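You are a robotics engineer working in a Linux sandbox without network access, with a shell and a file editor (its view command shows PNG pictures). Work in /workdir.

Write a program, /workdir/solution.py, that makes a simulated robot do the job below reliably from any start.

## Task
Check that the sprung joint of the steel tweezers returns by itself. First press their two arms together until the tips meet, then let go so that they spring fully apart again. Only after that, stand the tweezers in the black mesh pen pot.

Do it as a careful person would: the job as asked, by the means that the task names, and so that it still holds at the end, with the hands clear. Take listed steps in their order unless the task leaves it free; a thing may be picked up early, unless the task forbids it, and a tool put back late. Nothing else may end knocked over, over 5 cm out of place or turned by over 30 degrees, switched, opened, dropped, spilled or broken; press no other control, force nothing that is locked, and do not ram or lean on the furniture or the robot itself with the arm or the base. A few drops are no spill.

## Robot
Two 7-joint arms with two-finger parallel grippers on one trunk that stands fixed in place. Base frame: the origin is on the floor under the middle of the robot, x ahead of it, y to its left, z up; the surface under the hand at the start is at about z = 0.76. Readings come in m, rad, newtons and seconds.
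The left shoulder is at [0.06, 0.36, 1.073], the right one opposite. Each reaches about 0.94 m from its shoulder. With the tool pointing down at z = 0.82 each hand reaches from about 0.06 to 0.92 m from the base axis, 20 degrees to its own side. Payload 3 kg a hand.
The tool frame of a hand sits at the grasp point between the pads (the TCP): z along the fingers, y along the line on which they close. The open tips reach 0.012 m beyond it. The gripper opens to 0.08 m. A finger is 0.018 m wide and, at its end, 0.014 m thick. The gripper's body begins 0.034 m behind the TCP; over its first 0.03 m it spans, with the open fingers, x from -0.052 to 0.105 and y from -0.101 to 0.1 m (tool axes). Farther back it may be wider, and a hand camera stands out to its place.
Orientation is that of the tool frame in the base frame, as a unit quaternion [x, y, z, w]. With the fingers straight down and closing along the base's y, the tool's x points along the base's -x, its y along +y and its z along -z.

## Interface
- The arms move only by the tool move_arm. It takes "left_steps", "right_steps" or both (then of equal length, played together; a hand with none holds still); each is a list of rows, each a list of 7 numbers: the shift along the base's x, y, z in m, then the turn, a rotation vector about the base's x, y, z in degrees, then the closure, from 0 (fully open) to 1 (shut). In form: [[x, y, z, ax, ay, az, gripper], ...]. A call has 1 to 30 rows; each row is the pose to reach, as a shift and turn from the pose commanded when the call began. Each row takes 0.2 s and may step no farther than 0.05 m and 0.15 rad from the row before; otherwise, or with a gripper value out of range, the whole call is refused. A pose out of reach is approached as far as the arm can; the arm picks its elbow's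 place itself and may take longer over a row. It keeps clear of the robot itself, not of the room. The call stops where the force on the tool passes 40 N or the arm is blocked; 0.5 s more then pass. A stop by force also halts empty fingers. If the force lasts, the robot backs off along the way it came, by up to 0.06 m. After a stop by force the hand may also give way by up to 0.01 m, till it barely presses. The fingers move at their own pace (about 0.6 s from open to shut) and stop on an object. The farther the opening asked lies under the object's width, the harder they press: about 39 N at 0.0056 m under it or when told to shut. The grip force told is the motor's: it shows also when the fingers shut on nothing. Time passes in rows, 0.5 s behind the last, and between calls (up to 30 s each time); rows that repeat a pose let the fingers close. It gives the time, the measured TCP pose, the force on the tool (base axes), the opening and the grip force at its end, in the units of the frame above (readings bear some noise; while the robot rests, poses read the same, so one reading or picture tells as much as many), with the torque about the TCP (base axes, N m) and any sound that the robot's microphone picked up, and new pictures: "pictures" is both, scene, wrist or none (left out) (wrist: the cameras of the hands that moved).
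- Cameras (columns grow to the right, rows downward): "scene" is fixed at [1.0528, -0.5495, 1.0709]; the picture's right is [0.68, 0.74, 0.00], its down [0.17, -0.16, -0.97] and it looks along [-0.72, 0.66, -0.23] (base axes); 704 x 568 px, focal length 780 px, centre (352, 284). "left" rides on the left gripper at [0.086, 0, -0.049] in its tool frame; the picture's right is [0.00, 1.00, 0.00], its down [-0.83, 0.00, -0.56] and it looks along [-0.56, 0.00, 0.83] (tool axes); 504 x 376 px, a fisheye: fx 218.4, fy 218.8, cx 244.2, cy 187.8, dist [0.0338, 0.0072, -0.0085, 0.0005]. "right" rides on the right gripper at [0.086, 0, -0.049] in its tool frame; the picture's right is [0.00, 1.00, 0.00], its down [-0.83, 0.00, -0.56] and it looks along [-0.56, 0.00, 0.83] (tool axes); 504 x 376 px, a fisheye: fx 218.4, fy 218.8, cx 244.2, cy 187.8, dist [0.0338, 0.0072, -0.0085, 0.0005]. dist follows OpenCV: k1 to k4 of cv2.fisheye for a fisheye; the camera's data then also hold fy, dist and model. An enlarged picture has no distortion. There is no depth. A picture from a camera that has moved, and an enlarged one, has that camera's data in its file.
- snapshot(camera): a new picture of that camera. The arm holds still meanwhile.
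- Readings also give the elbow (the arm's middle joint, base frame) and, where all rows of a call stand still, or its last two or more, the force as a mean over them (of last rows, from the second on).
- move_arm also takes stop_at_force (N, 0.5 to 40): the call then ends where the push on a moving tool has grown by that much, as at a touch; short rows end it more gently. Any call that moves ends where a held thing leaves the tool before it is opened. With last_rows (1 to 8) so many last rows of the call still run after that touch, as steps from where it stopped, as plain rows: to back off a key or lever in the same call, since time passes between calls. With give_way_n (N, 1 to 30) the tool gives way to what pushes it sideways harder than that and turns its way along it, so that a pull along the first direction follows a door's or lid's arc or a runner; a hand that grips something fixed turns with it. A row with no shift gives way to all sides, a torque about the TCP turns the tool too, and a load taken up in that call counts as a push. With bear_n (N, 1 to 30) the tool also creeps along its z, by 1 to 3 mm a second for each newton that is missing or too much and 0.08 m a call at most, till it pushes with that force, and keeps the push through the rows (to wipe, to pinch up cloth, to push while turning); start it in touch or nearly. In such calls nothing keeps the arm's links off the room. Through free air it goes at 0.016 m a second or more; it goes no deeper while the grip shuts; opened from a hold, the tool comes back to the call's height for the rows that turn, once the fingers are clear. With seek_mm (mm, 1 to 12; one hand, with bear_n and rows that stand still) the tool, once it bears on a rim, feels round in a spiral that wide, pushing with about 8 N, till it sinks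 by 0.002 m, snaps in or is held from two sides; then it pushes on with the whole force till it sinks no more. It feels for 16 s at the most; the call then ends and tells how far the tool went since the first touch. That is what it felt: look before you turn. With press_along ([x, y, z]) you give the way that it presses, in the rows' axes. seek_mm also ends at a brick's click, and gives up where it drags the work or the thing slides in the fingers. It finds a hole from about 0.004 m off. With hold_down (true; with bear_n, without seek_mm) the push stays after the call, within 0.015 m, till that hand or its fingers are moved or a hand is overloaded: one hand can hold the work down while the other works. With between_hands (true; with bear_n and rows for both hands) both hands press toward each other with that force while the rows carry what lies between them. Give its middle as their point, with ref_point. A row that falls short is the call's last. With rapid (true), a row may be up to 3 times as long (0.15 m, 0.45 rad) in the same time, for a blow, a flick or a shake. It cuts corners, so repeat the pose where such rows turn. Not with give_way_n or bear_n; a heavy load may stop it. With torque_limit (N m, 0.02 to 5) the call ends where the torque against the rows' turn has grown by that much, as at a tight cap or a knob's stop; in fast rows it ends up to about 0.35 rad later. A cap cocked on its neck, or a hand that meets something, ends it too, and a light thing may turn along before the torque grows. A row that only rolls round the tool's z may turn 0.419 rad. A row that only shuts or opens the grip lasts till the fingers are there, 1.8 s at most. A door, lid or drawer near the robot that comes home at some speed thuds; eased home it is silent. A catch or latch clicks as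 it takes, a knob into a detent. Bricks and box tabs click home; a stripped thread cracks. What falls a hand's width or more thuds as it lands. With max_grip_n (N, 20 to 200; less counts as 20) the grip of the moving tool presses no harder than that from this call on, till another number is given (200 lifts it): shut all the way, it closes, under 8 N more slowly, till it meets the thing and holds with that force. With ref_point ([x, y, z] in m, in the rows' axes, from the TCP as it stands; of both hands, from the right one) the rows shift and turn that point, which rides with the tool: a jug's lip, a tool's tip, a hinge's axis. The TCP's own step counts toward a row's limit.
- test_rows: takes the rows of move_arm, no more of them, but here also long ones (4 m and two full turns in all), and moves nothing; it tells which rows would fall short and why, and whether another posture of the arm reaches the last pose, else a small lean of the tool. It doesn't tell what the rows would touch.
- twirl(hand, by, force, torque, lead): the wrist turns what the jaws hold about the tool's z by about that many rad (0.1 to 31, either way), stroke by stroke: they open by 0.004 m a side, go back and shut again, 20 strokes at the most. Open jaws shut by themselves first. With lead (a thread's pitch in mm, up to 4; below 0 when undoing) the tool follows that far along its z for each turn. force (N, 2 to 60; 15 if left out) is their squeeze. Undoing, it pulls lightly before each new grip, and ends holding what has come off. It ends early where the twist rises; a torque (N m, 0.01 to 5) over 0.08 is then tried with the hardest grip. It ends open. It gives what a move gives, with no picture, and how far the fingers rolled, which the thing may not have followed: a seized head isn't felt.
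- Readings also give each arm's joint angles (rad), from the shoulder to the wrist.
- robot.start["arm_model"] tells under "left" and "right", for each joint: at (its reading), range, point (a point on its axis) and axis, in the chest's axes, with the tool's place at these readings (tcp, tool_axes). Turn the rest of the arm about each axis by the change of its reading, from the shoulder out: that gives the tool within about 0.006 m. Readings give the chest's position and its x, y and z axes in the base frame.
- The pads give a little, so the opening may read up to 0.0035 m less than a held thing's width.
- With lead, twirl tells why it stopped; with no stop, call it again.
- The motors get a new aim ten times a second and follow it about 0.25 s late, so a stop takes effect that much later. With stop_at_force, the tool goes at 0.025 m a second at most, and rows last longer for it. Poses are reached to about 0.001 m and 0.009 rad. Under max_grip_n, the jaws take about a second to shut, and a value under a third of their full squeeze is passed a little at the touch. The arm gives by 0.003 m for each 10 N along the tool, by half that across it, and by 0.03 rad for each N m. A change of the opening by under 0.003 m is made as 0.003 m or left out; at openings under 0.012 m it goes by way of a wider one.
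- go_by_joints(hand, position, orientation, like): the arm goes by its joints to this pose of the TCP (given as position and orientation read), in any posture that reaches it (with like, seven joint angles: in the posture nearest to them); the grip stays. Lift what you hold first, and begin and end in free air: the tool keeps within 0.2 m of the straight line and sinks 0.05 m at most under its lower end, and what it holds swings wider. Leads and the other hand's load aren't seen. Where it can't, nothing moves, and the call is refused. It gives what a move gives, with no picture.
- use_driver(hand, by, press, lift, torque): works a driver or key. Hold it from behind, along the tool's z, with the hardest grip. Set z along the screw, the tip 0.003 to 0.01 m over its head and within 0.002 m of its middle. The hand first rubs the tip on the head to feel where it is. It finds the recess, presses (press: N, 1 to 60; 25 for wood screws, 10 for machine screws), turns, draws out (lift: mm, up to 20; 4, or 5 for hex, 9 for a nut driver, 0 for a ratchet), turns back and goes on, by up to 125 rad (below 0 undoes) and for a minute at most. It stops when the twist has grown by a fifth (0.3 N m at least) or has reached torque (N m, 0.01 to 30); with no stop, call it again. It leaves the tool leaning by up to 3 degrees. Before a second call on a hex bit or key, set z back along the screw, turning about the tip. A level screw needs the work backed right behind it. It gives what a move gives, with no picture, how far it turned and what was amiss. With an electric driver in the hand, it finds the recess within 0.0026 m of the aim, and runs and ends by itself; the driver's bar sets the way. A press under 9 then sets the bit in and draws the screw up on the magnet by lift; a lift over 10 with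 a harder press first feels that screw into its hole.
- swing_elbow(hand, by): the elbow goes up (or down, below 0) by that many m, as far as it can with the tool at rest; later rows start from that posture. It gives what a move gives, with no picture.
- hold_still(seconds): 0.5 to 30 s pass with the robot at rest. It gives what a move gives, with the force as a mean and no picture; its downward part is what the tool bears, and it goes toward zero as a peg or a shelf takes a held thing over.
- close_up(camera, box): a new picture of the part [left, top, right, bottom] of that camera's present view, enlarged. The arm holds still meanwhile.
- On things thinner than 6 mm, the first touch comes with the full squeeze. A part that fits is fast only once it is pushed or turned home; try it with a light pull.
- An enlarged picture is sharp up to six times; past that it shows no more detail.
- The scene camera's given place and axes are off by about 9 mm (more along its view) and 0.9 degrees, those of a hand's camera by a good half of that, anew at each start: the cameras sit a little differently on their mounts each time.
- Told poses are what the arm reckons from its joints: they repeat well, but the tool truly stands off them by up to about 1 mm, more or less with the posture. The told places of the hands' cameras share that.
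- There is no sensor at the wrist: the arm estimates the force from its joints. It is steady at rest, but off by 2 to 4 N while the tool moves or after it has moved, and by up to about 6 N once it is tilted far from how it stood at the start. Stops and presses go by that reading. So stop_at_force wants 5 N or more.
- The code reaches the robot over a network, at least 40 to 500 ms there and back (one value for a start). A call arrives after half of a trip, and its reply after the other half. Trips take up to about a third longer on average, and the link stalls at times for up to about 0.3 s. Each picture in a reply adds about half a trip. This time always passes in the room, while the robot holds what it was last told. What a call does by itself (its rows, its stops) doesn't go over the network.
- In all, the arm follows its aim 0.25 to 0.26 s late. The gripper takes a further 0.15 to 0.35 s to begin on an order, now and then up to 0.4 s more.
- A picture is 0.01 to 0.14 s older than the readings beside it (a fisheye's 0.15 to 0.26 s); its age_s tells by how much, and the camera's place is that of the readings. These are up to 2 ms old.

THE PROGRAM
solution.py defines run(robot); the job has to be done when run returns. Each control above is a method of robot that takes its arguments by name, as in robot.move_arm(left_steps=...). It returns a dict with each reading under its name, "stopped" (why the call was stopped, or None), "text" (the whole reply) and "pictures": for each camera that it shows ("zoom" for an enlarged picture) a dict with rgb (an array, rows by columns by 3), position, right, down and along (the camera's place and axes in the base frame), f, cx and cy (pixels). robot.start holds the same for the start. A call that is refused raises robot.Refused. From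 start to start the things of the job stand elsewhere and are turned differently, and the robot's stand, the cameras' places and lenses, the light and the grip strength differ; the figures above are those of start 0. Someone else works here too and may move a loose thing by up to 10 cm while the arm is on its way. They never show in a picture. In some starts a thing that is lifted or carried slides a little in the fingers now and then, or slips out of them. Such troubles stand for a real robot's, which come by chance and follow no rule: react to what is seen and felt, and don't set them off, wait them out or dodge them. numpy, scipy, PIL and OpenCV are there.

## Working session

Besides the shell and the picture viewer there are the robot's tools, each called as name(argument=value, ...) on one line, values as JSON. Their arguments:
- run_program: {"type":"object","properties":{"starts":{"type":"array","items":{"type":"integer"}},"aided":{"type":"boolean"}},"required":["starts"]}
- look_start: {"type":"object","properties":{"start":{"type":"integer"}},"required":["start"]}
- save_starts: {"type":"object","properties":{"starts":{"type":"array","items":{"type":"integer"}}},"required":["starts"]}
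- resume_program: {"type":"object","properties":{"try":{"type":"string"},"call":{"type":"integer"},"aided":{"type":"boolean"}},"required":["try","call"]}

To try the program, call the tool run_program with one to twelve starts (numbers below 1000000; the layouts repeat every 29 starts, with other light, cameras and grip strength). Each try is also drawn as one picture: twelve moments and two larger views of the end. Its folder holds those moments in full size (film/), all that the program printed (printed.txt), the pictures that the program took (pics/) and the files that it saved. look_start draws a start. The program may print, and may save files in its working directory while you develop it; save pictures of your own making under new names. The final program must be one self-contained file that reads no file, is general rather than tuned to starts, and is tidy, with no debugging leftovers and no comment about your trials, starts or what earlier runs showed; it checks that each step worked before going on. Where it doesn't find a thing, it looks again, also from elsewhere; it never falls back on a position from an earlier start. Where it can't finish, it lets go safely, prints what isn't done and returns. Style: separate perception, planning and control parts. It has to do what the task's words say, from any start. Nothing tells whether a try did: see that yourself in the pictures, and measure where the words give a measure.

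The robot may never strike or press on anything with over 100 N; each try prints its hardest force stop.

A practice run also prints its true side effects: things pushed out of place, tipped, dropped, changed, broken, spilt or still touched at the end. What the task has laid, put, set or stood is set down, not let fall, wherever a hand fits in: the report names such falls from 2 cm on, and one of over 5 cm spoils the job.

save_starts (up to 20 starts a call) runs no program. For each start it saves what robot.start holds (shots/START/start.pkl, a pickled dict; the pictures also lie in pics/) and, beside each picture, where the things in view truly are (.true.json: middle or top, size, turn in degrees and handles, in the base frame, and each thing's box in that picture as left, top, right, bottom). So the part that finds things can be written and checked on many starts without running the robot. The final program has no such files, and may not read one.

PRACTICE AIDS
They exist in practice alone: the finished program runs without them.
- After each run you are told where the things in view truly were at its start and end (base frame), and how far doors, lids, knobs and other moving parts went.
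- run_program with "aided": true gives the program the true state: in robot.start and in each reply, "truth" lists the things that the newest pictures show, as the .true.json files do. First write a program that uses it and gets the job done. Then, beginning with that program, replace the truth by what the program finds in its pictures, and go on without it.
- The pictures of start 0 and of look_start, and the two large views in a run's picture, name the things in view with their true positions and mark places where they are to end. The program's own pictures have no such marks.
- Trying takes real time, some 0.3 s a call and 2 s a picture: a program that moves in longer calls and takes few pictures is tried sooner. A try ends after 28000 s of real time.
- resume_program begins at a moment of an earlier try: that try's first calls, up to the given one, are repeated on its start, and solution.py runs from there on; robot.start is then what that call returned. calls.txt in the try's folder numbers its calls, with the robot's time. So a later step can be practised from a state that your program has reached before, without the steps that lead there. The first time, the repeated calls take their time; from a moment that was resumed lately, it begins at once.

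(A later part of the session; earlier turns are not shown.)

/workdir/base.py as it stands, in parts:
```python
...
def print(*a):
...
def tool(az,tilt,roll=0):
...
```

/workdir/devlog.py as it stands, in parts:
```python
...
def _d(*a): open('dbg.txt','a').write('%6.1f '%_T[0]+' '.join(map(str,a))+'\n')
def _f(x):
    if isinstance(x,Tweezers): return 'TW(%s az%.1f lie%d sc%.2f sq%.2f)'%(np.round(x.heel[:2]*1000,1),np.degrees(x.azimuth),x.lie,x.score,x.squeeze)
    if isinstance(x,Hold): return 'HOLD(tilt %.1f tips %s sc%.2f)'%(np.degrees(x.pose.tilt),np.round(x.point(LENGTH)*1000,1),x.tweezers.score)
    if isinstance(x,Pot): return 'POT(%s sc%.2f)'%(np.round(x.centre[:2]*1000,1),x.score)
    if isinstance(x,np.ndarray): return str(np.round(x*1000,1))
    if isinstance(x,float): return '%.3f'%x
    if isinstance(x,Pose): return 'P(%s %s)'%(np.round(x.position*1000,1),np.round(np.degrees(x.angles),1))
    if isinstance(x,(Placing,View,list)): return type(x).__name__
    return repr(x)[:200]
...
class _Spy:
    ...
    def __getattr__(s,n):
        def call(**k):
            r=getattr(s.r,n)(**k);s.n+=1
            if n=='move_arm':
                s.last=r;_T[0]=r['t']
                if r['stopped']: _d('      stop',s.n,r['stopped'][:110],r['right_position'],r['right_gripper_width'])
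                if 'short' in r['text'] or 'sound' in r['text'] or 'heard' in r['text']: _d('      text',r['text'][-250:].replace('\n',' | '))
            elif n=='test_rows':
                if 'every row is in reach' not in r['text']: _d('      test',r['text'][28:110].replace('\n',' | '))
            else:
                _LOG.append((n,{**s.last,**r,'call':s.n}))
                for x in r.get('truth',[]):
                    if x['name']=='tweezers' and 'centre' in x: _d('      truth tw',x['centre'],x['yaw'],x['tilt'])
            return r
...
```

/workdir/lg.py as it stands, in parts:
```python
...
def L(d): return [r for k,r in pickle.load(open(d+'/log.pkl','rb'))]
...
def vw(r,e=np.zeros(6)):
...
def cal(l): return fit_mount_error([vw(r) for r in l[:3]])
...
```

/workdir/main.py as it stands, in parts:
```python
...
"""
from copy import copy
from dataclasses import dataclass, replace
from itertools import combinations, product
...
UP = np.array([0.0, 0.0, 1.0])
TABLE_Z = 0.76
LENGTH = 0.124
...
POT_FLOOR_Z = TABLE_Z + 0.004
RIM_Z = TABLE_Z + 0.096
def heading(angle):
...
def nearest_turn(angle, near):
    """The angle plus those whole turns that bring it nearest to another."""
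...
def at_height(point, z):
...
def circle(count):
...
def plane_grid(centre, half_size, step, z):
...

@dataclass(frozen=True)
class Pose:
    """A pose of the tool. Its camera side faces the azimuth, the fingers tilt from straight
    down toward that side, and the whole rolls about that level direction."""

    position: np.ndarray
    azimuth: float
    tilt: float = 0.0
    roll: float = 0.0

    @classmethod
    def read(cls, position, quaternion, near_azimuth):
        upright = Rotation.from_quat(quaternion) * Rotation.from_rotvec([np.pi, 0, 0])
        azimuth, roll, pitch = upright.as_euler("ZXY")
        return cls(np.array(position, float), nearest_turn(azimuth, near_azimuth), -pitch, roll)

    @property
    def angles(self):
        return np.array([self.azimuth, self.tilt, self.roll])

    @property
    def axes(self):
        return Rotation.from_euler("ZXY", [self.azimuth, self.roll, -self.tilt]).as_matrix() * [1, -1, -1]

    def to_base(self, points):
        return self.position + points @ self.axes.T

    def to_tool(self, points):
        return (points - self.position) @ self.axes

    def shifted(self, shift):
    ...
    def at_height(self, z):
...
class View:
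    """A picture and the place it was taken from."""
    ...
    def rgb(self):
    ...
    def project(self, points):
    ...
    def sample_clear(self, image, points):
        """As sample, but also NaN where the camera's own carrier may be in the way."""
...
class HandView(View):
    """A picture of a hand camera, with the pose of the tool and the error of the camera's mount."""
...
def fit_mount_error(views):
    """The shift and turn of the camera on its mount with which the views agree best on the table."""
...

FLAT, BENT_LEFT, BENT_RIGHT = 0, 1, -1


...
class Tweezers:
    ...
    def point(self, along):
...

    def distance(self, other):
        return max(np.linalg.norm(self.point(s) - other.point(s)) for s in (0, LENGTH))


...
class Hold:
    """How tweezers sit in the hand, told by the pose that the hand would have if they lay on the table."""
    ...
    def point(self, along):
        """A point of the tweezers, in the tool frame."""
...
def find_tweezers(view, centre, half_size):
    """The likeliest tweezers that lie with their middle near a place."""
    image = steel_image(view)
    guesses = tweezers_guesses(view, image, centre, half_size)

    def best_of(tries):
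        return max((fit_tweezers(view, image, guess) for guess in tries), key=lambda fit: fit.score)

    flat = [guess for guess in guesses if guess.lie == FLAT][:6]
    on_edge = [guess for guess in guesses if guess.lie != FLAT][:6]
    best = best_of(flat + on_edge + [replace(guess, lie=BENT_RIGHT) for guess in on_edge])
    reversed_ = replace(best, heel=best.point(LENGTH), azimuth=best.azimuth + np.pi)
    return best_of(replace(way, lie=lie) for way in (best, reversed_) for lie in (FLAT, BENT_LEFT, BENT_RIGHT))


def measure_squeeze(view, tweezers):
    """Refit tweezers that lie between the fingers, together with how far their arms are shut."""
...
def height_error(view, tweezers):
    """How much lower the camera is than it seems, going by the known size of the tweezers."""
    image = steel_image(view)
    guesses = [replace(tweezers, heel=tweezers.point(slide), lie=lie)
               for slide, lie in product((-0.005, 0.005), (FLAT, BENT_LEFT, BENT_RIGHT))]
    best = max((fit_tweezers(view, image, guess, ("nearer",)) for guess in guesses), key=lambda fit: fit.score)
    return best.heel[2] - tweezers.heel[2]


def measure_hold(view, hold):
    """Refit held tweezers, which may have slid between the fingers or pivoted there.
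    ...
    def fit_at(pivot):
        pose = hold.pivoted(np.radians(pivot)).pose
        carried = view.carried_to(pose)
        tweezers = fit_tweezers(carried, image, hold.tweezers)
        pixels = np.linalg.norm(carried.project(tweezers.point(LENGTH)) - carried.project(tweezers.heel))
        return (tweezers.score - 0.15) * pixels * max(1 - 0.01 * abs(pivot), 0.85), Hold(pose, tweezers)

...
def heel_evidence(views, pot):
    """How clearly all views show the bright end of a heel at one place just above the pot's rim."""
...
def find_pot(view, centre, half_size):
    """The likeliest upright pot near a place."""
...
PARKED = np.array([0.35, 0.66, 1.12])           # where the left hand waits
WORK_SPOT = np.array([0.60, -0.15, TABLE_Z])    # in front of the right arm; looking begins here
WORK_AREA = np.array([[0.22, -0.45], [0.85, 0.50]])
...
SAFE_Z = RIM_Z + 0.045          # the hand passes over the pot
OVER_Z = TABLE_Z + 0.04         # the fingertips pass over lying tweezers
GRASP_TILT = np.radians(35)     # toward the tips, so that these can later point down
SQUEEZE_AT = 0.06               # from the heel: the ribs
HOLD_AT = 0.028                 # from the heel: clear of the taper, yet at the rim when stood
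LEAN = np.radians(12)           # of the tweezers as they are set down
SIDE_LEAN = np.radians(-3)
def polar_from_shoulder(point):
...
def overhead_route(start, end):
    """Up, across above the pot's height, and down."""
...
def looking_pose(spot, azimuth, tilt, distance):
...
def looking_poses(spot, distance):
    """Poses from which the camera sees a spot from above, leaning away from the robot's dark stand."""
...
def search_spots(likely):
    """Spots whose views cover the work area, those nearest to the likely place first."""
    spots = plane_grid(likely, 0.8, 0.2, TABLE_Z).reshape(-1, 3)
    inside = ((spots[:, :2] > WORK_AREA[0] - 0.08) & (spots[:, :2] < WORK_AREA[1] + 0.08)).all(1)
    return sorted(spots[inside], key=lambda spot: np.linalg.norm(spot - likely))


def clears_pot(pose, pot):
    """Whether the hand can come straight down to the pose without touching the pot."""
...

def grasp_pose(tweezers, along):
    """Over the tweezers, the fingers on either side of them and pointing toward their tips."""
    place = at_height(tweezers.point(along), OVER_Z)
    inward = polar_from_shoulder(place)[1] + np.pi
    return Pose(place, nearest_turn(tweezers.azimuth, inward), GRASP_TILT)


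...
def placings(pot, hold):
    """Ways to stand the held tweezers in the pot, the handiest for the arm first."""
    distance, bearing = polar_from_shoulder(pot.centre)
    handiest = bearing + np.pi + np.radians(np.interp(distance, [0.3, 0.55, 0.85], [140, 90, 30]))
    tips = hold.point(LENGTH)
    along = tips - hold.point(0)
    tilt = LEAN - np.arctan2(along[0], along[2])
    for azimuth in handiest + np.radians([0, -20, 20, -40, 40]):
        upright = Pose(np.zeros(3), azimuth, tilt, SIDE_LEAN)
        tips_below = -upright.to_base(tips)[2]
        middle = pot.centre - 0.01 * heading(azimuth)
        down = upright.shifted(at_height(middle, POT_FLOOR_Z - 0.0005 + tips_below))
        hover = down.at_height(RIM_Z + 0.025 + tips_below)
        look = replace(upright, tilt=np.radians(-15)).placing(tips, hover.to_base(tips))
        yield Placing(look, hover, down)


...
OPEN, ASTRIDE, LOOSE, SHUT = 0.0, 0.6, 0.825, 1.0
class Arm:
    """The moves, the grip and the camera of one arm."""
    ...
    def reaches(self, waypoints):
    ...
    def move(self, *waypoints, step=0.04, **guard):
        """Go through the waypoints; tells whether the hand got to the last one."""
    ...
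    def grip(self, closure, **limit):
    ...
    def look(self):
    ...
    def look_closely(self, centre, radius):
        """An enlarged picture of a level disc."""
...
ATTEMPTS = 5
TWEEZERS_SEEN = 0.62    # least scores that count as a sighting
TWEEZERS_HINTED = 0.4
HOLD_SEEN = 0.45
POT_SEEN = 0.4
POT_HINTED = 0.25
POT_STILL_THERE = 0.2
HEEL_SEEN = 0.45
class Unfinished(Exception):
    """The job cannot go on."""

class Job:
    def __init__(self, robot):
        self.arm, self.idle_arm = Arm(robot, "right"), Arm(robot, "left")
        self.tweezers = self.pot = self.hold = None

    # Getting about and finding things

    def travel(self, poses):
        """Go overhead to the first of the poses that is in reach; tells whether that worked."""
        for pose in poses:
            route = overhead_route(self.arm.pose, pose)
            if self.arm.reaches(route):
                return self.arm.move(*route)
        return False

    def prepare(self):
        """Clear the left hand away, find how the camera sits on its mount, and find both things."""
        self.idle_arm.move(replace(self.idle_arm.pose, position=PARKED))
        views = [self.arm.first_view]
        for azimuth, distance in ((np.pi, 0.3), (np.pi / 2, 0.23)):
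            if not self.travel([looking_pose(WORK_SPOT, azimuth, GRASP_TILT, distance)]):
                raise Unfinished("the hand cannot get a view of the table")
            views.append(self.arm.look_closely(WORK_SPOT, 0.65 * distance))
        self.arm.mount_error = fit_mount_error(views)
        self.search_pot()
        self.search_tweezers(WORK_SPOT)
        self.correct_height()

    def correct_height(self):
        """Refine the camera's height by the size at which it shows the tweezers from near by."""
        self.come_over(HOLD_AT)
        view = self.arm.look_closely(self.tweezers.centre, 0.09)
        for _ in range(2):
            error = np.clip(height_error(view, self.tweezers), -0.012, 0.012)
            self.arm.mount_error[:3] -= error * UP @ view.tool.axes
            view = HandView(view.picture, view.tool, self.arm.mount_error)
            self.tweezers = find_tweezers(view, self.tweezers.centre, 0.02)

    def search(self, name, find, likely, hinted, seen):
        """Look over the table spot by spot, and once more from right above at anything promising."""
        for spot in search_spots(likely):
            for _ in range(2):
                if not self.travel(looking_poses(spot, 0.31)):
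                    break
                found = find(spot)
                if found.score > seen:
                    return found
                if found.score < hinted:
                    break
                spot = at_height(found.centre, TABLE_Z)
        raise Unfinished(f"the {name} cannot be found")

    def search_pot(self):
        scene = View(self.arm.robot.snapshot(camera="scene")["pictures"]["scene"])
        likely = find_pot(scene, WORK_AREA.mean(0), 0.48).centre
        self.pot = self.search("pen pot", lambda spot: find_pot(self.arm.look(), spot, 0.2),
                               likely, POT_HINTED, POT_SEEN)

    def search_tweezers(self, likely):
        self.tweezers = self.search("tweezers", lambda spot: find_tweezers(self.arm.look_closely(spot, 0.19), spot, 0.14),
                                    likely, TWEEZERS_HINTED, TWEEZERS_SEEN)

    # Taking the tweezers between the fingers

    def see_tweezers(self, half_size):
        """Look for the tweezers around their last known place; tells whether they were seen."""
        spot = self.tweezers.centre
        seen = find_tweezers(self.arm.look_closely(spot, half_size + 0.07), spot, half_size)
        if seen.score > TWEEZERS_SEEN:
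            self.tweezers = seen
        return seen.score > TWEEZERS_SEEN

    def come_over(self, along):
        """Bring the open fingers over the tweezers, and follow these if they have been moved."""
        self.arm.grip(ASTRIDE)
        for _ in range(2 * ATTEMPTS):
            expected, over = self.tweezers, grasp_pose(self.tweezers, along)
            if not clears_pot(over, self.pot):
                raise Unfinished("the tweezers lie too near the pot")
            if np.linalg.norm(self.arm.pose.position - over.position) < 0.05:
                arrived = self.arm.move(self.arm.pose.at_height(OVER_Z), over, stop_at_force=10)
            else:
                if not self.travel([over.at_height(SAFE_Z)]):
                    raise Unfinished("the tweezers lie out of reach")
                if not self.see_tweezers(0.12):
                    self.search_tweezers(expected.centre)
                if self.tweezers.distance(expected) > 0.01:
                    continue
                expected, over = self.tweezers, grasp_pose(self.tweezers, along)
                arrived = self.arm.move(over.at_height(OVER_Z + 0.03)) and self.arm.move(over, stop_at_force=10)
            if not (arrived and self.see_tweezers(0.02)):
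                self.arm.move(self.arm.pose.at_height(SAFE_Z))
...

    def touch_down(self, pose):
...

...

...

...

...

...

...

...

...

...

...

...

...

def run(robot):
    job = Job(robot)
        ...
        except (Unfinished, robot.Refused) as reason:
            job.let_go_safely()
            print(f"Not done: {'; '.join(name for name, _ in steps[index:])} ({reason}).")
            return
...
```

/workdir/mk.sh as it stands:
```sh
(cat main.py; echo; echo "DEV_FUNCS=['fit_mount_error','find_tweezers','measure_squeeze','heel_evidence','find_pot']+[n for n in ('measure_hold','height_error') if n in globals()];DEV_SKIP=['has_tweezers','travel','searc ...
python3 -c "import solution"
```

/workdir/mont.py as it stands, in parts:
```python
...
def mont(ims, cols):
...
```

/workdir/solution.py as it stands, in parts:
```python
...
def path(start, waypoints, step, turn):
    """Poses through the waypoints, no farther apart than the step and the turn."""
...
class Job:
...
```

```bash
cd /workdir; cp main.py main_v2.py; python3 - <<'E'
s=open('main.py').read()
def rep(a,b,n=1):
    global s
    assert s.count(a)==n,(a,s.count(a))
    s=s.replace(a,b)
def between(a,b,new):
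    global s
    i=s.index(a);j=s.index(b,i);s=s[:i]+new+s[j:]
rep("max(1 - 0.01 * abs(pivot), 0.85)","max(1 - 0.02 * abs(pivot), 0.87)")
rep('''    def distance(self, other):
''','''    def turned(self, angle):
        azimuth = self.azimuth + angle
        return replace(self, heel=self.centre - LENGTH / 2 * heading(azimuth), azimuth=azimuth)

    def distance(self, other):
''')
rep('''    reversed_ = replace(best, heel=best.point(LENGTH), azimuth=best.azimuth + np.pi)
    return best_of(replace(way, lie=lie) for way in (best, reversed_) for lie in (FLAT, BENT_LEFT, BENT_RIGHT))
''','''    return best_of(replace(best.turned(turn), lie=lie) for turn, lie in product((0, np.pi), LIES))
''')
rep("FLAT, BENT_LEFT, BENT_RIGHT = 0, 1, -1\n","LIES = FLAT, BENT_LEFT, BENT_RIGHT = 0, 1, -1\n")
rep('''               for slide, lie in product((-0.005, 0.005), (FLAT, BENT_LEFT, BENT_RIGHT))]''','''               for slide, lie in product((-0.005, 0.005), LIES)]''')
between("GRASP_TILT = np.radians(35)","LEAN = np","""TOUCH_Z = TABLE_Z + 0.015       # the fingertips are on the table
LOWEST_IN_POT = RIM_Z - 0.005   # the hand's body is just clear of the rim
GRASP_TILT = np.radians(35)     # toward the tips, so that these can later point down
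""")
between("def grasp_pose(","@dataclass(frozen=True)\nclass Placing",'''@dataclass(frozen=True)
class Grasp:
    """How the fingers take lying tweezers: how far from the heel, at which tilt, and with the
    camera side turned how far from the tips."""

    along: float
    tilt: float = GRASP_TILT
    turn: float = 0.0

    def over(self, tweezers):
        place = at_height(tweezers.point(self.along), OVER_Z)
        inward = polar_from_shoulder(place)[1] + np.pi
        return Pose(place, nearest_turn(tweezers.azimuth + self.turn, inward), self.tilt)


SQUEEZING = Grasp(0.06)     # on the ribs
HOLDING = Grasp(0.028)      # clear of the taper, yet at the rim when the tweezers stand in the pot
MAKESHIFTS = [Grasp(along, np.radians(tilt), np.radians(turn + askew)) for askew, along, tilt, turn
              in product((0, 30, -30), (0.055, 0.08, 0.028), (20, 0, 35), (0, 180))]


def handy_place(home, pot):
    """The tweezers where they first lay, turned if need be so that the pot is not in the way."""
    places = (home.turned(turn) for turn in np.radians([0, 30, -30, 60, -60]))
    clear = (place for place in places
             if all(clears_pot(grasp.over(place).at_height(TOUCH_Z), pot) for grasp in (SQUEEZING, HOLDING)))
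    return next(clear, home)


''')
rep('''    """Ways to stand the held tweezers in the pot, the handiest for the arm first."""''','''    """Ways to stand the held tweezers in the pot, tips down, the handiest for the arm first."""''')
rep("at_height(middle, POT_FLOOR_Z - 0.0005 + tips_below)","at_height(middle, max(POT_FLOOR_Z - 0.0005 + tips_below, LOWEST_IN_POT))")
between("class Job:","def run(robot)",'''class Job:
    def __init__(self, robot):
        self.arm, self.idle_arm = Arm(robot, "right"), Arm(robot, "left")
        self.tweezers = self.home = self.pot = self.hold = None

    # Getting about and finding things

    def travel(self, poses):
        """Go overhead to the first of the poses that is in reach; tells whether that worked."""
        for pose in poses:
            route = overhead_route(self.arm.pose, pose)
            if self.arm.reaches(route):
                return self.arm.move(*route)
        return False

    def rise(self, z=SAFE_Z):
        self.arm.move(self.arm.pose.at_height(max(self.arm.pose.position[2], z)), step=0.025)

    def calibrate_camera(self):
        """Find how the camera sits on its mount, from three views of the table."""
        views = [self.arm.first_view]
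        for azimuth, distance in ((np.pi, 0.3), (np.pi / 2, 0.23)):
            if not self.travel([looking_pose(WORK_SPOT, azimuth, GRASP_TILT, distance)]):
                raise Unfinished("the hand cannot get a view of the table")
            views.append(self.arm.look_closely(WORK_SPOT, 0.65 * distance))
        self.arm.mount_error = fit_mount_error(views)

    def correct_camera_height(self):
        """Refine the camera's height by the size at which it shows the tweezers from near by."""
        self.come_over(HOLDING)
        view = self.arm.look_closely(self.tweezers.centre, 0.09)
        for _ in range(2):
            error = np.clip(height_error(view, self.tweezers), -0.012, 0.012)
            self.arm.mount_error[:3] -= error * UP @ view.tool.axes
            view = HandView(view.picture, view.tool, self.arm.mount_error)
            self.tweezers = find_tweezers(view, self.tweezers.centre, 0.02)

    def search(self, name, find, likely, hinted, seen):
        """Look over the table spot by spot, and once more from right above at anything promising."""
        for spot in search_spots(likely):
            for _ in range(2):
                if not self.travel(looking_poses(spot, 0.31)):
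                    break
                found = find(spot)
                if found.score > seen:
                    return found
                if found.score < hinted:
                    break
                spot = at_height(found.centre, TABLE_Z)
        raise Unfinished(f"the {name} cannot be found")

    def search_pot(self):
        def find(spot):
            return find_pot(self.arm.look(), spot, 0.2)

        scene = View(self.arm.robot.snapshot(camera="scene")["pictures"]["scene"])
        likely = find_pot(scene, WORK_AREA.mean(0), 0.48).centre
        self.pot = self.search("pen pot", find, likely, POT_HINTED, POT_SEEN)

    def search_tweezers(self, likely):
        def find(spot):
            return find_tweezers(self.arm.look_closely(spot, 0.19), spot, 0.14)

        self.tweezers = self.search("tweezers", find, likely, TWEEZERS_HINTED, TWEEZERS_SEEN)

    def see_tweezers(self, half_size):
        """Look for the tweezers around their last known place; tells whether they were seen."""
        spot = self.tweezers.centre
        seen = find_tweezers(self.arm.look_closely(spot, half_size + 0.07), spot, half_size)
        if seen.score > TWEEZERS_SEEN:
            self.tweezers = seen
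        return seen.score > TWEEZERS_SEEN

    # Taking the tweezers and laying them down

    def has_tweezers(self):
        return self.arm.closure == SHUT and 0.003 < self.arm.width < 0.012

    def can_take(self, grasp):
        down = grasp.over(self.tweezers).at_height(TOUCH_Z)
        return clears_pot(down, self.pot) and self.arm.reaches(overhead_route(self.arm.pose, down))

    def touch_down(self, over):
        """Lower the hand by way of a pose until it feels the surface, and ease off."""
        stages = ((OVER_Z, 0.04, 10), (TOUCH_Z + 0.01, 0.003, 6), (TOUCH_Z - 0.005, 0.0012, 6))
        for z, step, force in stages:
            if not self.arm.move(over.at_height(z), step=step, stop_at_force=force):
                break
        self.arm.move(self.arm.pose.shifted(0.001 * UP))

    def lay_down(self, grasp):
        """Carry the held tweezers back to where they first lay, and let go of them there."""
        over = grasp.over(handy_place(self.home, self.pot))
        if self.travel([over.at_height(SAFE_Z)]):
            self.touch_down(over)
        self.arm.grip(ASTRIDE)

    def fetch(self):
        """Move tweezers that lie awkwardly to a handy place, by any grasp that is possible."""
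        grasp = next(filter(self.can_take, MAKESHIFTS), None)
        if grasp is None:
            raise Unfinished("the tweezers lie where the hand cannot take them")
        over = grasp.over(self.tweezers)
        if self.travel([over.at_height(SAFE_Z)]):
            self.touch_down(over)
            self.arm.grip(SHUT, max_grip_n=200)
        if self.has_tweezers():
            self.lay_down(grasp)
        self.arm.grip(ASTRIDE)
        self.search_tweezers(self.arm.pose.position)

    def come_over(self, grasp):
        """Bring the open fingers over the tweezers, and follow these if they have been moved."""
        self.arm.grip(ASTRIDE)
        for _ in range(2 * ATTEMPTS):
            expected, over = self.tweezers, grasp.over(self.tweezers)
            if not self.can_take(grasp):
                self.fetch()
                continue
            if np.linalg.norm(self.arm.pose.position - over.position) < 0.05:
                self.rise(OVER_Z)
            else:
                self.travel([over.at_height(SAFE_Z)])
                if not self.see_tweezers(0.12):
                    self.search_tweezers(expected.centre)
                    continue
                if self.tweezers.distance(expected) > 0.01:
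                    continue
                expected, over = self.tweezers, grasp.over(self.tweezers)
            if not (self.arm.move(over, stop_at_force=10) and self.see_tweezers(0.02)):
                self.rise()
            elif self.tweezers.distance(expected) < 0.005:
                return
        raise Unfinished("the hand cannot get over the tweezers")

    def read_squeeze(self):
        """The tweezers as they lie between the fingers, or None if they are not seen there."""
        seen = measure_squeeze(self.arm.look_closely(self.tweezers.centre, 0.07), self.tweezers)
        return seen if seen.score > SQUEEZE_SEEN else None

    def straddle(self, grasp):
        """Set the open fingers down on either side of the tweezers."""
        for _ in range(ATTEMPTS):
            self.come_over(grasp)
            self.touch_down(grasp.over(self.tweezers))
            seen = self.read_squeeze()
            if seen and np.linalg.norm((seen.point(grasp.along) - self.arm.pose.position)[:2]) < 0.005:
                self.tweezers = seen
                return
            self.rise()
        raise Unfinished("the fingers cannot get astride the tweezers")

    def pick_up(self):
        for _ in range(ATTEMPTS):
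            self.straddle(HOLDING)
            self.arm.grip(SHUT, max_grip_n=200)
            seen = self.read_squeeze() if self.has_tweezers() else None
            if seen:
                self.hold = Hold(self.arm.pose, seen)
                self.rise(SAFE_Z + 0.01)
                if self.has_tweezers():
                    return
        raise Unfinished("the tweezers do not stay in the fingers")

    # At the pot

    def plan_placing(self):
        for placing in placings(self.pot, self.hold):
            if self.arm.reaches([placing.look, placing.hover, placing.down]):
                return placing
        raise Unfinished("the pot is out of reach")

    def confirm_hold(self, view):
        """Tells whether the tweezers sit in the hand as expected, and notes how if they do not."""
        seen = measure_hold(view, self.hold)
        moved = np.linalg.norm(seen.point(LENGTH) - self.hold.point(LENGTH))
        if seen.tweezers.score > HOLD_SEEN and moved > 0.005:
            self.hold = seen
        return self.hold is not seen

    def confirm_pot(self, view):
        """Tells whether the pot stands about where expected, and finds it again if it does not."""
        near, anywhere = (find_pot(view, self.pot.centre, size) for size in (0.006, 0.13))
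        if near.score > max(POT_STILL_THERE, anywhere.score - 0.1):
            self.pot = near
        elif anywhere.score > POT_SEEN:
            self.pot = anywhere
        else:
            self.search_pot()
        return self.pot is near

    def aim_at_pot(self):
        """Carry the tips over the pot until a look bears out the pot's place and the hold."""
        for _ in range(2 * ATTEMPTS):
            arrived = self.arm.move(self.plan_placing().look)
            if not self.has_tweezers():
                break
            view = self.arm.look()
            if arrived and self.confirm_pot(view) and self.confirm_hold(view):
                return True
        return False

    def lower_into_pot(self):
        """Tells whether the held tweezers have come to the floor of the pot."""
        placing = self.plan_placing()
        if self.arm.move(placing.hover) and self.arm.move(placing.down.shifted(0.01 * UP), stop_at_force=8):
            self.arm.move(placing.down, step=0.002, stop_at_force=5)
        gap = self.arm.pose.to_base(self.hold.point(LENGTH))[2] - POT_FLOOR_Z
        return (self.has_tweezers() and gap < 0.013
                and find_pot(self.arm.look(), self.pot.centre, 0.008).score > POT_STILL_THERE)

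    def release_and_withdraw(self):
        self.arm.grip(LOOSE)
        pose = self.arm.pose
        self.arm.move(pose.shifted(0.02 * UP - 0.03 * pose.axes[:, 2]), step=0.01)

    def stands_in_pot(self):
        """Whether two views show the pot upright, with the heel of the tweezers above its rim."""
        views, azimuth = [], self.arm.pose.azimuth
        spot = self.pot.centre - 0.04 * heading(azimuth)
        for aside in (-0.02, 0.02):
            side = aside * heading(azimuth + np.pi / 2)
            self.travel([looking_pose(spot + side, azimuth, tilt, 0.32) for tilt in np.radians([15, 0, -15])])
            views.append(self.arm.look_closely(at_height(self.pot.centre, RIM_Z), 0.085))
        pot = max((find_pot(view, self.pot.centre, 0.03) for view in views), key=lambda pot: pot.score)
        return pot.score > POT_STILL_THERE and heel_evidence(views, pot) > HEEL_SEEN

    # The steps of the job

    def prepare(self):
        """Clear the left hand away, calibrate the camera and find both things."""
        self.idle_arm.move(replace(self.idle_arm.pose, position=PARKED))
        self.calibrate_camera()
        self.search_pot()
        self.search_tweezers(WORK_SPOT)
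        self.home = self.tweezers
        self.correct_camera_height()

    def test_spring(self):
        """Press the arms together where the tweezers lie, let go, and see them spring apart."""
        for _ in range(ATTEMPTS):
            self.straddle(SQUEEZING)
            before = self.tweezers
            self.arm.grip(SHUT, max_grip_n=20)
            pressed = self.read_squeeze() if self.has_tweezers() else None
            self.arm.grip(ASTRIDE)
            after = self.read_squeeze()
            self.tweezers = after or before
            if pressed and after and pressed.squeeze > 0.8 and after.squeeze < max(before.squeeze, 0) + 0.12:
                return
        raise Unfinished("the tips were not seen to meet and to spring apart again")

    def stand_in_pot(self):
        for _ in range(ATTEMPTS):
            self.pick_up()
            if self.aim_at_pot() and self.lower_into_pot():
                self.release_and_withdraw()
            self.rise(SAFE_Z + 0.08)
            if self.has_tweezers():
                self.lay_down(HOLDING)
            last_held = self.arm.pose.position
            if np.linalg.norm((last_held - self.pot.centre)[:2]) < 0.15 and self.stands_in_pot():
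                return
            self.search_tweezers(last_held)
        raise Unfinished("the tweezers would not go into the pot")

    def let_go_safely(self):
        """Lay down what the hand still holds, and lift the hand clear."""
        if self.has_tweezers():
            self.lay_down(HOLDING)
        self.rise()


''')
rep("HOLD_SEEN = 0.45\n","SQUEEZE_SEEN = 0.5\nHOLD_SEEN = 0.45\n")
rep('''            job.let_go_safely()
''','''            with suppress(robot.Refused):
                job.let_go_safely()
''')
rep("from copy import copy\n","from contextlib import suppress\nfrom copy import copy\n")
rep("    spots = plane_grid(likely, 0.8, 0.2, TABLE_Z).reshape(-1, 3)\n","    spots = plane_grid(likely, 0.8, 0.2, TABLE_Z).reshape(-1, 3)\n")
open('main.py','w').write(s)
E
python3 -c "import main"; awk 'length>120{print FILENAME": "FNR": "length}' main.py
```

```text
(no output)
```

```bash
cd /workdir; cat > trouble.py <<'E'

# ---- simulated troubles ----
_S=dict(carry=False,left=SLIPS,at=0,done=0)
_R=[None]
def _rnd2(): 
    a=_R[0].uniform(0,2*np.pi);return _R[0].uniform(0.04,0.1)*heading(a)
_aim=Job.aim_at_pot
def aim(self):
    total=len(path(self.arm.pose,[next(placings(self.pot,self.hold)).look],0.04,0.12))
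    _S.update(carry=True,at=int(total*_R[0].uniform(*FRACTION)),done=0)
    if _S['left']==0 and not _S.get('potted'):
        _S['potted']=1;self.pot=replace(self.pot,centre=self.pot.centre+_rnd2());_d('TROUBLE pot belief',_f(self.pot))
    try: return _aim(self)
    finally: _S['carry']=False
Job.aim_at_pot=aim
_co=Job.come_over
def co(self,g):
    _S['n']=_S.get('n',0)+1
    if _S['n']==_S['shove']:
        self.tweezers=replace(self.tweezers,heel=self.tweezers.heel+_rnd2());_d('TROUBLE tweezers belief',_f(self.tweezers))
    return _co(self,g)
Job.come_over=co
class _Bad:
    def __init__(s,r):
        s.r=r;s.start=r.start;s.Refused=r.Refused
        _R[0]=np.random.default_rng(int(abs(r.start['left_position'][0]*1e4+r.start['right_position'][1]*1e7))+SEED);_S['shove']=_R[0].integers(1,4)
    def __getattr__(s,n): return getattr(s.r,n)
    def move_arm(s,**k):
        if _S['carry'] and _S['left']>0:
            rows=k['right_steps'];i=_S['at']-_S['done'];_S['done']+=len(rows)
            if i<len(rows):
                _S['left']-=1;_S['carry']=False
                rows=(rows+[rows[-1]]*4)[:i+4]
                s.r.move_arm(right_steps=[r[:6]+[0.7 if j>=i else 1] for j,r in enumerate(rows)])
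                s.r.move_arm(right_steps=[[0]*6+[0.7]]*2)
                r=s.r.move_arm(right_steps=[[0]*6+[1]]*3);r['stopped']='lost';_d('TROUBLE slip at',r['right_position']);return r
        return s.r.move_arm(**k)
_run2=run
def run(robot): _run2(_Bad(robot))
E
cat > mkt.sh <<'E'
sh mk.sh; (echo "SLIPS=$1;FRACTION=($2,$3);SEED=$4"; cat trouble.py) >> solution.py; python3 -c "import solution"
E
python3 - <<'E'
s=open('mk.sh').read()
s=s.replace("'see_tweezers']","'see_tweezers','rise','can_take','plan_placing','touch_down','confirm_pot','confirm_hold','release_and_withdraw']")
open('mk.sh','w').write(s)
s=open('devlog.py').read()
s=s.replace("    if isinstance(x,Pot):","    if isinstance(x,Grasp): return 'G(%.3f %.0f %.0f)'%(x.along,np.degrees(x.tilt),np.degrees(x.turn))\n    if isinstance(x,Pot):",1)
s=s.replace("if r['stopped']: _d(","if r['stopped'] and not ('as much' in r['stopped'] and r['right_position'][2]<0.781): _d(")
s=s.replace("""                    if x['name']=='tweezers' and 'centre' in x: _d('      truth tw',x['centre'],x['yaw'],x['tilt'])""","""                    if x['name']=='tweezers' and 'centre' in x and np.linalg.norm(np.subtract(x['centre'],s.tw))>0.006: s.tw=x['centre'];_d('      truth tw',x['centre'],x['yaw'],x['tilt'])""")
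s=s.replace("s.n=0;","s.n=0;s.tw=[0,0,0];")
open('devlog.py','w').write(s)
E
sh mkt.sh 3 0.1 0.95 0
```

```text
(no output)
```

run_program(starts=[2,12,18,24], aided=true)

```text
start 2: the program ran to its end; ended at 110 s after 66 calls; force stops 0; side effects: none; picture: runs/012_start2/film.png
truly, at the start (base frame, m): tweezers arm middle [0.591, -0.116, 0.767], turned to -0.0 degrees (shut 0.0, open 4.0); tweezers middle [0.584, -0.106, 0.767], turned 0.0 degrees; pen pot top [0.383, 0.157, 0.764], turned 107.0 degrees; plywood disc middle [0.55, -0.3, 0.763], turned -50.0 degrees; pen pot middle [0.383, 0.157, 0.809], turned 107.0 degrees; plywood disc middle [0.68, -0.3, 0.763], turned -90.0 degrees; plastic grass tuft middle [0.677, 0.033, 0.769], turned -102.0 degrees; hard rubber glue board middle [0.59, -0.11, 0.761], turned -88.0 degrees; bulb tester switch middle [0.795, -0.29, 0.785], turned to -11.0 degrees (shut -11.0, open 11.0); glue gun trigger middle [0.806, 0.079, 0.776], turned to -0.0 degrees (shut 0.0, open 20.0); glue gun middle [0.796, 0.07, 0.776], turned -90.0 degrees; glue gun cord middle [0.829, 0.079, 0.774]
truly, at the end (base frame, m): tweezers arm middle [0.399, 0.18, 0.816], turned to -0.0 degrees (shut 0.0, open 4.0); tweezers middle [0.396, 0.173, 0.826], turned 58.0 degrees; pen pot top [0.383, 0.157, 0.764], turned 107.0 degrees; pen pot middle [0.383, 0.157, 0.809], turned 107.0 degrees; plastic grass tuft middle [0.677, 0.033, 0.769], turned -102.0 degrees
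truly, parts that move: tweezers arm turns from 0 (shut) to 4 (open) degrees: -0 at the start, -0 to 4.1 on the way, -0 at the end; bulb tester switch turns from -11 (shut) to 11 (open) degrees: -11 at the start, -11 to -11 on the way, -11 at the end; glue gun trigger turns from 0 (shut) to 20 (open) degrees: -0 at the start, -0 to -0 on the way, -0 at the end; glue stick in the gun slides from 0 (shut) to 45 (open) mm: -0 at the start, -0 to -0 on the way, -0 at the end; socket box switch turns from -11 (shut) to 11 (open) degrees: 11 at the start, 11 to 11 on the way, 11 at the end; glue gun switch slides from 0 (shut) to 6 (open) mm: -0 at the start, -0 to -0 on the way, -0 at the end
Done: the tips met and sprang apart, and the tweezers stand in the pot.

start 12: the program ran to its end; ended at 94 s after 69 calls; force stops 0; side effects: none; picture: runs/012_start12/film.png
truly, at the start (base frame, m): tweezers arm middle [0.591, -0.066, 0.767], turned to -0.0 degrees (shut 0.0, open 4.0); tweezers middle [0.584, -0.056, 0.767], turned 0.0 degrees; pen pot top [0.384, 0.284, 0.764], turned 99.0 degrees; plywood disc middle [0.55, -0.25, 0.763], turned -50.0 degrees; pen pot middle [0.384, 0.284, 0.809], turned 99.0 degrees; plywood disc middle [0.68, -0.25, 0.763], turned -90.0 degrees; hard rubber glue board middle [0.59, -0.06, 0.761], turned -88.0 degrees; plastic grass tuft middle [0.677, 0.083, 0.769], turned -102.0 degrees; bulb tester switch middle [0.795, -0.24, 0.785], turned to -11.0 degrees (shut -11.0, open 11.0); glue gun trigger middle [0.806, 0.129, 0.776], turned to -0.0 degrees (shut 0.0, open 20.0); glue gun middle [0.796, 0.12, 0.776], turned -90.0 degrees; glue gun cord middle [0.829, 0.129, 0.774]; glue stick in the gun middle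 [0.824, 0.055, 0.774], slid to -0.0 (shut 0.0, open 0.045)
truly, at the end (base frame, m): tweezers arm middle [0.392, 0.285, 0.823], turned to -0.0 degrees (shut 0.0, open 4.0); tweezers middle [0.383, 0.286, 0.816], turned -43.0 degrees; pen pot top [0.383, 0.284, 0.764], turned 99.0 degrees; pen pot middle [0.383, 0.284, 0.809], turned 99.0 degrees; wood chip middle [0.672, 0.277, 0.761], turned -90.0 degrees; plastic grass tuft middle [0.677, 0.083, 0.769], turned -102.0 degrees; wide craft stick middle [0.613, 0.613, 0.761], turned -23.0 degrees
truly, parts that move: tweezers arm turns from 0 (shut) to 4 (open) degrees: -0 at the start, -0 to 4.1 on the way, -0 at the end; bulb tester switch turns from -11 (shut) to 11 (open) degrees: -11 at the start, -11 to -11 on the way, -11 at the end; glue gun trigger turns from 0 (shut) to 20 (open) degrees: -0 at the start, -0 to -0 on the way, -0 at the end; glue stick in the gun slides from 0 (shut) to 45 (open) mm: -0 at the start, -0 to -0 on the way, -0 at the end; socket box switch turns from -11 (shut) to 11 (open) degrees: 11 at the start, 11 to 11 on the way, 11 at the end; glue gun switch slides from 0 (shut) to 6 (open) mm: -0 at the start, -0 to -0 on the way, -0 at the end
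Done: the tips met and sprang apart, and the tweezers stand in the pot.

start 18: the program ran to its end; ended at 122 s after 72 calls; force stops 0; side effects: none; picture: runs/012_start18/film.png
truly, at the start (base frame, m): tweezers arm middle [0.591, -0.116, 0.767], turned to -0.0 degrees (shut 0.0, open 4.0); tweezers middle [0.584, -0.106, 0.767], turned 0.0 degrees; pen pot top [0.412, 0.257, 0.764], turned -155.0 degrees; plastic grass tuft middle [0.677, 0.033, 0.769], turned -102.0 degrees; glue gun switch middle [0.765, 0.058, 0.788], slid to -0.0 (shut 0.0, open 0.006); plywood disc middle [0.55, -0.3, 0.763], turned -50.0 degrees; pen pot middle [0.412, 0.257, 0.809], turned -155.0 degrees; glue gun trigger middle [0.806, 0.079, 0.776], turned to -0.0 degrees (shut 0.0, open 20.0); glue gun middle [0.796, 0.07, 0.776], turned -90.0 degrees; glue gun cord middle [0.829, 0.078, 0.774]; plywood disc middle [0.68, -0.3, 0.763], turned -90.0 degrees; hard rubber glue board middle [0.59, -0.11, 0.761], turned -88.0 degrees; glue stick in the gun middle [0.824, 0.005, 0.774], slid to -0.0 (shut 0.0, open 0.045); bulb tester switch middle [0.794, -0.29, 0.785], turned to -11.0 degrees (shut -11.0, open 11.0)
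truly, at the end (base frame, m): tweezers arm middle [0.454, 0.215, 0.764], turned to -0.0 degrees (shut 0.0, open 4.0); tweezers middle [0.442, 0.215, 0.764], turned -51.0 degrees; pen pot top [0.412, 0.257, 0.764], turned -155.0 degrees; pen pot middle [0.412, 0.257, 0.809], turned -155.0 degrees; plastic grass tuft middle [0.677, 0.033, 0.769], turned -102.0 degrees; glue gun switch middle [0.765, 0.058, 0.788], slid to -0.0 (shut 0.0, open 0.006); wide craft stick middle [0.614, 0.563, 0.761], turned -23.0 degrees
truly, parts that move: tweezers arm turns from 0 (shut) to 4 (open) degrees: -0 at the start, -0 to 4.1 on the way, -0 at the end; glue gun switch slides from 0 (shut) to 6 (open) mm: -0 at the start, -0 to -0 on the way, -0 at the end; glue gun trigger turns from 0 (shut) to 20 (open) degrees: -0 at the start, -0 to -0 on the way, -0 at the end; glue stick in the gun slides from 0 (shut) to 45 (open) mm: -0 at the start, -0 to -0 on the way, -0 at the end; bulb tester switch turns from -11 (shut) to 11 (open) degrees: -11 at the start, -11 to -11 on the way, -11 at the end; socket box switch turns from -11 (shut) to 11 (open) degrees: 11 at the start, 11 to 11 on the way, 11 at the end
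Done: the tips met and sprang apart, and the tweezers stand in the pot.

start 24: the program ran to its end; ended at 124 s after 90 calls; force stops 0; side effects: none; picture: runs/012_start24/film.png
truly, at the start (base frame, m): tweezers arm middle [0.591, -0.066, 0.767], turned to -0.0 degrees (shut 0.0, open 4.0); tweezers middle [0.584, -0.056, 0.767], turned 0.0 degrees; pen pot top [0.318, 0.035, 0.764], turned 96.0 degrees; plywood disc middle [0.68, -0.25, 0.763], turned -90.0 degrees; plywood disc middle [0.55, -0.25, 0.763], turned -50.0 degrees; plastic grass tuft middle [0.677, 0.083, 0.769], turned -102.0 degrees; bulb tester switch middle [0.794, -0.24, 0.785], turned to -11.0 degrees (shut -11.0, open 11.0); hard rubber glue board middle [0.59, -0.06, 0.761], turned -88.0 degrees; pen pot middle [0.318, 0.035, 0.809], turned 96.0 degrees; glue gun trigger middle [0.806, 0.129, 0.776], turned to -0.0 degrees (shut 0.0, open 20.0); glue gun middle [0.796, 0.12, 0.776], turned -90.0 degrees; glue gun cord middle [0.829, 0.128, 0.774]; glue stick in the gun middle [0.824, 0.055, 0.774], slid to -0.0 (shut 0.0, open 0.045); bulb tester cord middle [0.948, -0.262, 0.808]; bulb tester plug middle [1.02, -0.22, 0.814], turned -90.0 degrees; socket box switch middle [1.02, -0.295, 0.796], turned to 11.0 degrees (shut -11.0, open 11.0)
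truly, at the end (base frame, m): tweezers arm middle [0.391, -0.045, 0.764], turned to -0.0 degrees (shut 0.0, open 4.0); tweezers middle [0.384, -0.036, 0.764], turned -106.0 degrees; pen pot top [0.318, 0.035, 0.764], turned 96.0 degrees; pen pot middle [0.318, 0.035, 0.809], turned 96.0 degrees; hard rubber glue board middle [0.59, -0.06, 0.761], turned -88.0 degrees; plastic grass tuft middle [0.677, 0.083, 0.769], turned -102.0 degrees; plywood disc middle [0.55, -0.25, 0.763], turned -50.0 degrees; wide craft stick middle [0.614, 0.613, 0.761], turned -23.0 degrees
truly, parts that move: tweezers arm turns from 0 (shut) to 4 (open) degrees: -0 at the start, -0 to 4.1 on the way, -0 at the end; bulb tester switch turns from -11 (shut) to 11 (open) degrees: -11 at the start, -11 to -11 on the way, -11 at the end; glue gun trigger turns from 0 (shut) to 20 (open) degrees: -0 at the start, -0 to -0 on the way, -0 at the end; glue stick in the gun slides from 0 (shut) to 45 (open) mm: -0 at the start, -0 to -0 on the way, -0 at the end; socket box switch turns from -11 (shut) to 11 (open) degrees: 11 at the start, 11 to 11 on the way, 11 at the end; glue gun switch slides from 0 (shut) to 6 (open) mm: -0 at the start, -0 to -0 on the way, -0 at the end
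Done: the tips met and sprang apart, and the tweezers stand in the pot.
```

```bash
cd /workdir; for d in runs/012_*; do echo == $d; sed -n '/aim_at_pot/,$p' $d/dbg.txt | grep -v "measure_squeeze\|straddle\|come_over" | cut -c1-130; done; python3 pv.py v/a.png 4 330 -2,-1 runs/012_*
```

```text
== runs/012_start12
  77.1 aim_at_pot
  82.6 TROUBLE slip at [0.3574, 0.3301, 0.9643]
  87.9       stop 59 lost [0.3574, 0.3301, 0.9643] 0.0
  87.9 aim_at_pot -> False
  88.9 stands_in_pot
  91.2       truth tw [0.383, 0.286, 0.816] -43.0 125
  91.2       test  row 2, 3 (row 2: the arm is stretched; short by 0.014 m and 0.0 rad; no clear pos
  93.3     find_pot POT([382.5 283.7] sc0.70) 0.1s pic 19
  93.3     find_pot POT([382.7 283.7] sc0.69) 0.1s pic 19
  93.3     heel_evidence 0.837 0.0s pic 19
  93.3 stands_in_pot -> True
== runs/012_start18
 105.5 aim_at_pot
 105.5 TROUBLE slip at [0.4479, 0.1705, 0.9473]
 114.4       stop 61 lost [0.4479, 0.1705, 0.9473] 0.0
 114.4 aim_at_pot -> False
 115.8 stands_in_pot
 115.8       test  row 2, 3 (row 2: the arm is stretched; short by 0.03 m and 0.052 rad; no clear po
 118.5       truth tw [0.442, 0.215, 0.764] -51.0 180
 118.5       test  row 2, 3 (row 2: the arm is stretched; short by 0.02 m and 0.07 rad; no clear pos
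 121.2     find_pot POT([411.4 257.6] sc0.73) 0.1s pic 20
 121.2     find_pot POT([412.  257.5] sc0.77) 0.1s pic 20
 121.2     heel_evidence 0.760 0.0s pic 20
 121.2 stands_in_pot -> True
== runs/012_start2
  90.8 aim_at_pot
  96.8 TROUBLE slip at [0.3549, 0.1738, 0.9605]
 102.9       stop 57 lost [0.3549, 0.1738, 0.9605] 0.0
 102.9 aim_at_pot -> False
 104.2 stands_in_pot
 106.8       truth tw [0.396, 0.173, 0.826] 58.0 93
 109.5     find_pot POT([383.2 154.9] sc0.77) 0.1s pic 18
 109.5     find_pot POT([383.5 155.7] sc0.76) 0.1s pic 18
 109.5     heel_evidence 0.561 0.0s pic 18
 109.5 stands_in_pot -> True
== runs/012_start24
  77.5 aim_at_pot
  77.5 TROUBLE slip at [0.5184, -0.0598, 0.9211]
  82.2       stop 58 lost [0.5184, -0.0598, 0.9211] 0.0
  82.2 aim_at_pot -> False
  83.6 search_tweezers [517.9 -60.2 980.9]
  87.3       truth tw [0.483, -0.059, 0.766] 163.0 169
  87.3     find_tweezers TW([ 465.9 -118.2] az79.4 lie-1 sc0.97 sq0.00) 1.2s pic 18
  87.3 pick_up
  95.6     find_tweezers TW([ 467.6 -117.9] az79.6 lie-1 sc0.96 sq0.00) 1.0s pic 19
 101.5     find_tweezers TW([ 468.2 -116.2] az79.3 lie-1 sc0.99 sq0.00) 0.3s pic 20
 113.0 aim_at_pot
 113.0 TROUBLE slip at [0.3947, -0.0374, 0.9302]
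 119.2       stop 79 lost [0.3947, -0.0374, 0.9302] 0.0
 119.2 aim_at_pot -> False
 120.5 stands_in_pot
 122.4       truth tw [0.384, -0.036, 0.764] -106.0 180
 124.2     find_pot POT([315.   34.5] sc0.76) 0.1s pic 24
 124.2     find_pot POT([315.5  34.7] sc0.79) 0.1s pic 24
 124.2     heel_evidence 0.528 0.0s pic 24
 124.2 stands_in_pot -> True
```

View /workdir/v/a.png

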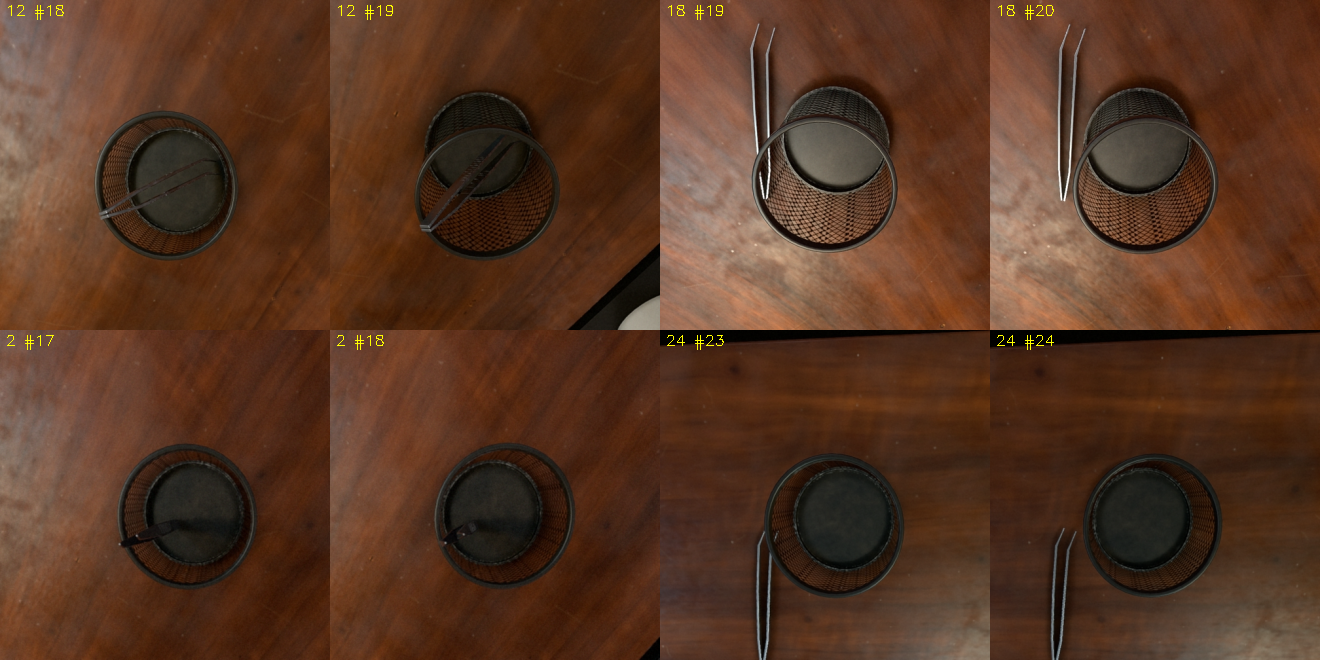

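```bash
cd /workdir; cat > t18.py <<'E'
from t12 import *
import glob,pickle,os
def maps(views,pot):
    Z=RIM_Z+np.arange(0.012,0.036,0.002)
    levels=[plane_grid(pot.centre,0.06,0.001,z) for z in Z];E=[];T=[]
    for view in views:
        b=np.log(view.rgb.min(2)+20)
        tops=[cv2.blur(np.nan_to_num(view.sample_clear(b,g),nan=0.0),(3,3)) for g in levels]
        E.append([cv2.morphologyEx(t,cv2.MORPH_TOPHAT,np.ones((11,11))) for t in tops])
    return np.array(E),np.array(levels)
if __name__=='__main__':
  ims=[]
  for d in ['runs/012_start18','runs/012_start24','runs/011_start712345','runs/011_start1007','runs/011_start600123','runs/011_start9150']:
    l=L(d);e=cal(l);V=[vw(r,e) for r in l[-2:]]
    c=V[0].origin-0.03*heading(V[0].tool.azimuth);pot=max((find_pot(v,c,0.08) for v in V),key=lambda p:p.score)
    E,G=maps(V,pot);m=E.min(0);i=np.unravel_index(m.argmax(),m.shape);p=G[i]
    print(d,E[(slice(None),*i)].round(2),((p-pot.centre)*1e3).round())
    for v in V:
        im=np.uint8(255*(v.rgb/255)**0.7).copy();q=v.project(p);cv2.circle(im,(int(q[0]),int(q[1])),14,(0,255,0),1)
        c=v.project(at_height(pot.centre,RIM_Z)).astype(int);h=int(np.linalg.norm(v.project(at_height(pot.centre,RIM_Z)+[.06,0,0])-c))
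        im=cv2.getRectSubPix(im,(2*h,2*h),(float(c[0]),float(c[1])));ims.append(cv2.resize(im,(320,320)))
  Image.fromarray(mont(ims,4)).save('v/a.png')
E
python3 t18.py
```

```text
runs/012_start18 [1.04 0.75] [-17. -60. 108.]
runs/012_start24 [0.54 0.55] [-32. -18. 108.]
runs/011_start712345 [0.68 0.69] [-35.   7. 108.]
runs/011_start1007 [0.85 0.88] [-31.  20. 130.]
runs/011_start600123 [1.02 0.95] [-39.  -5. 108.]
runs/011_start9150 [1.52 1.46] [-34.  21. 122.]
```

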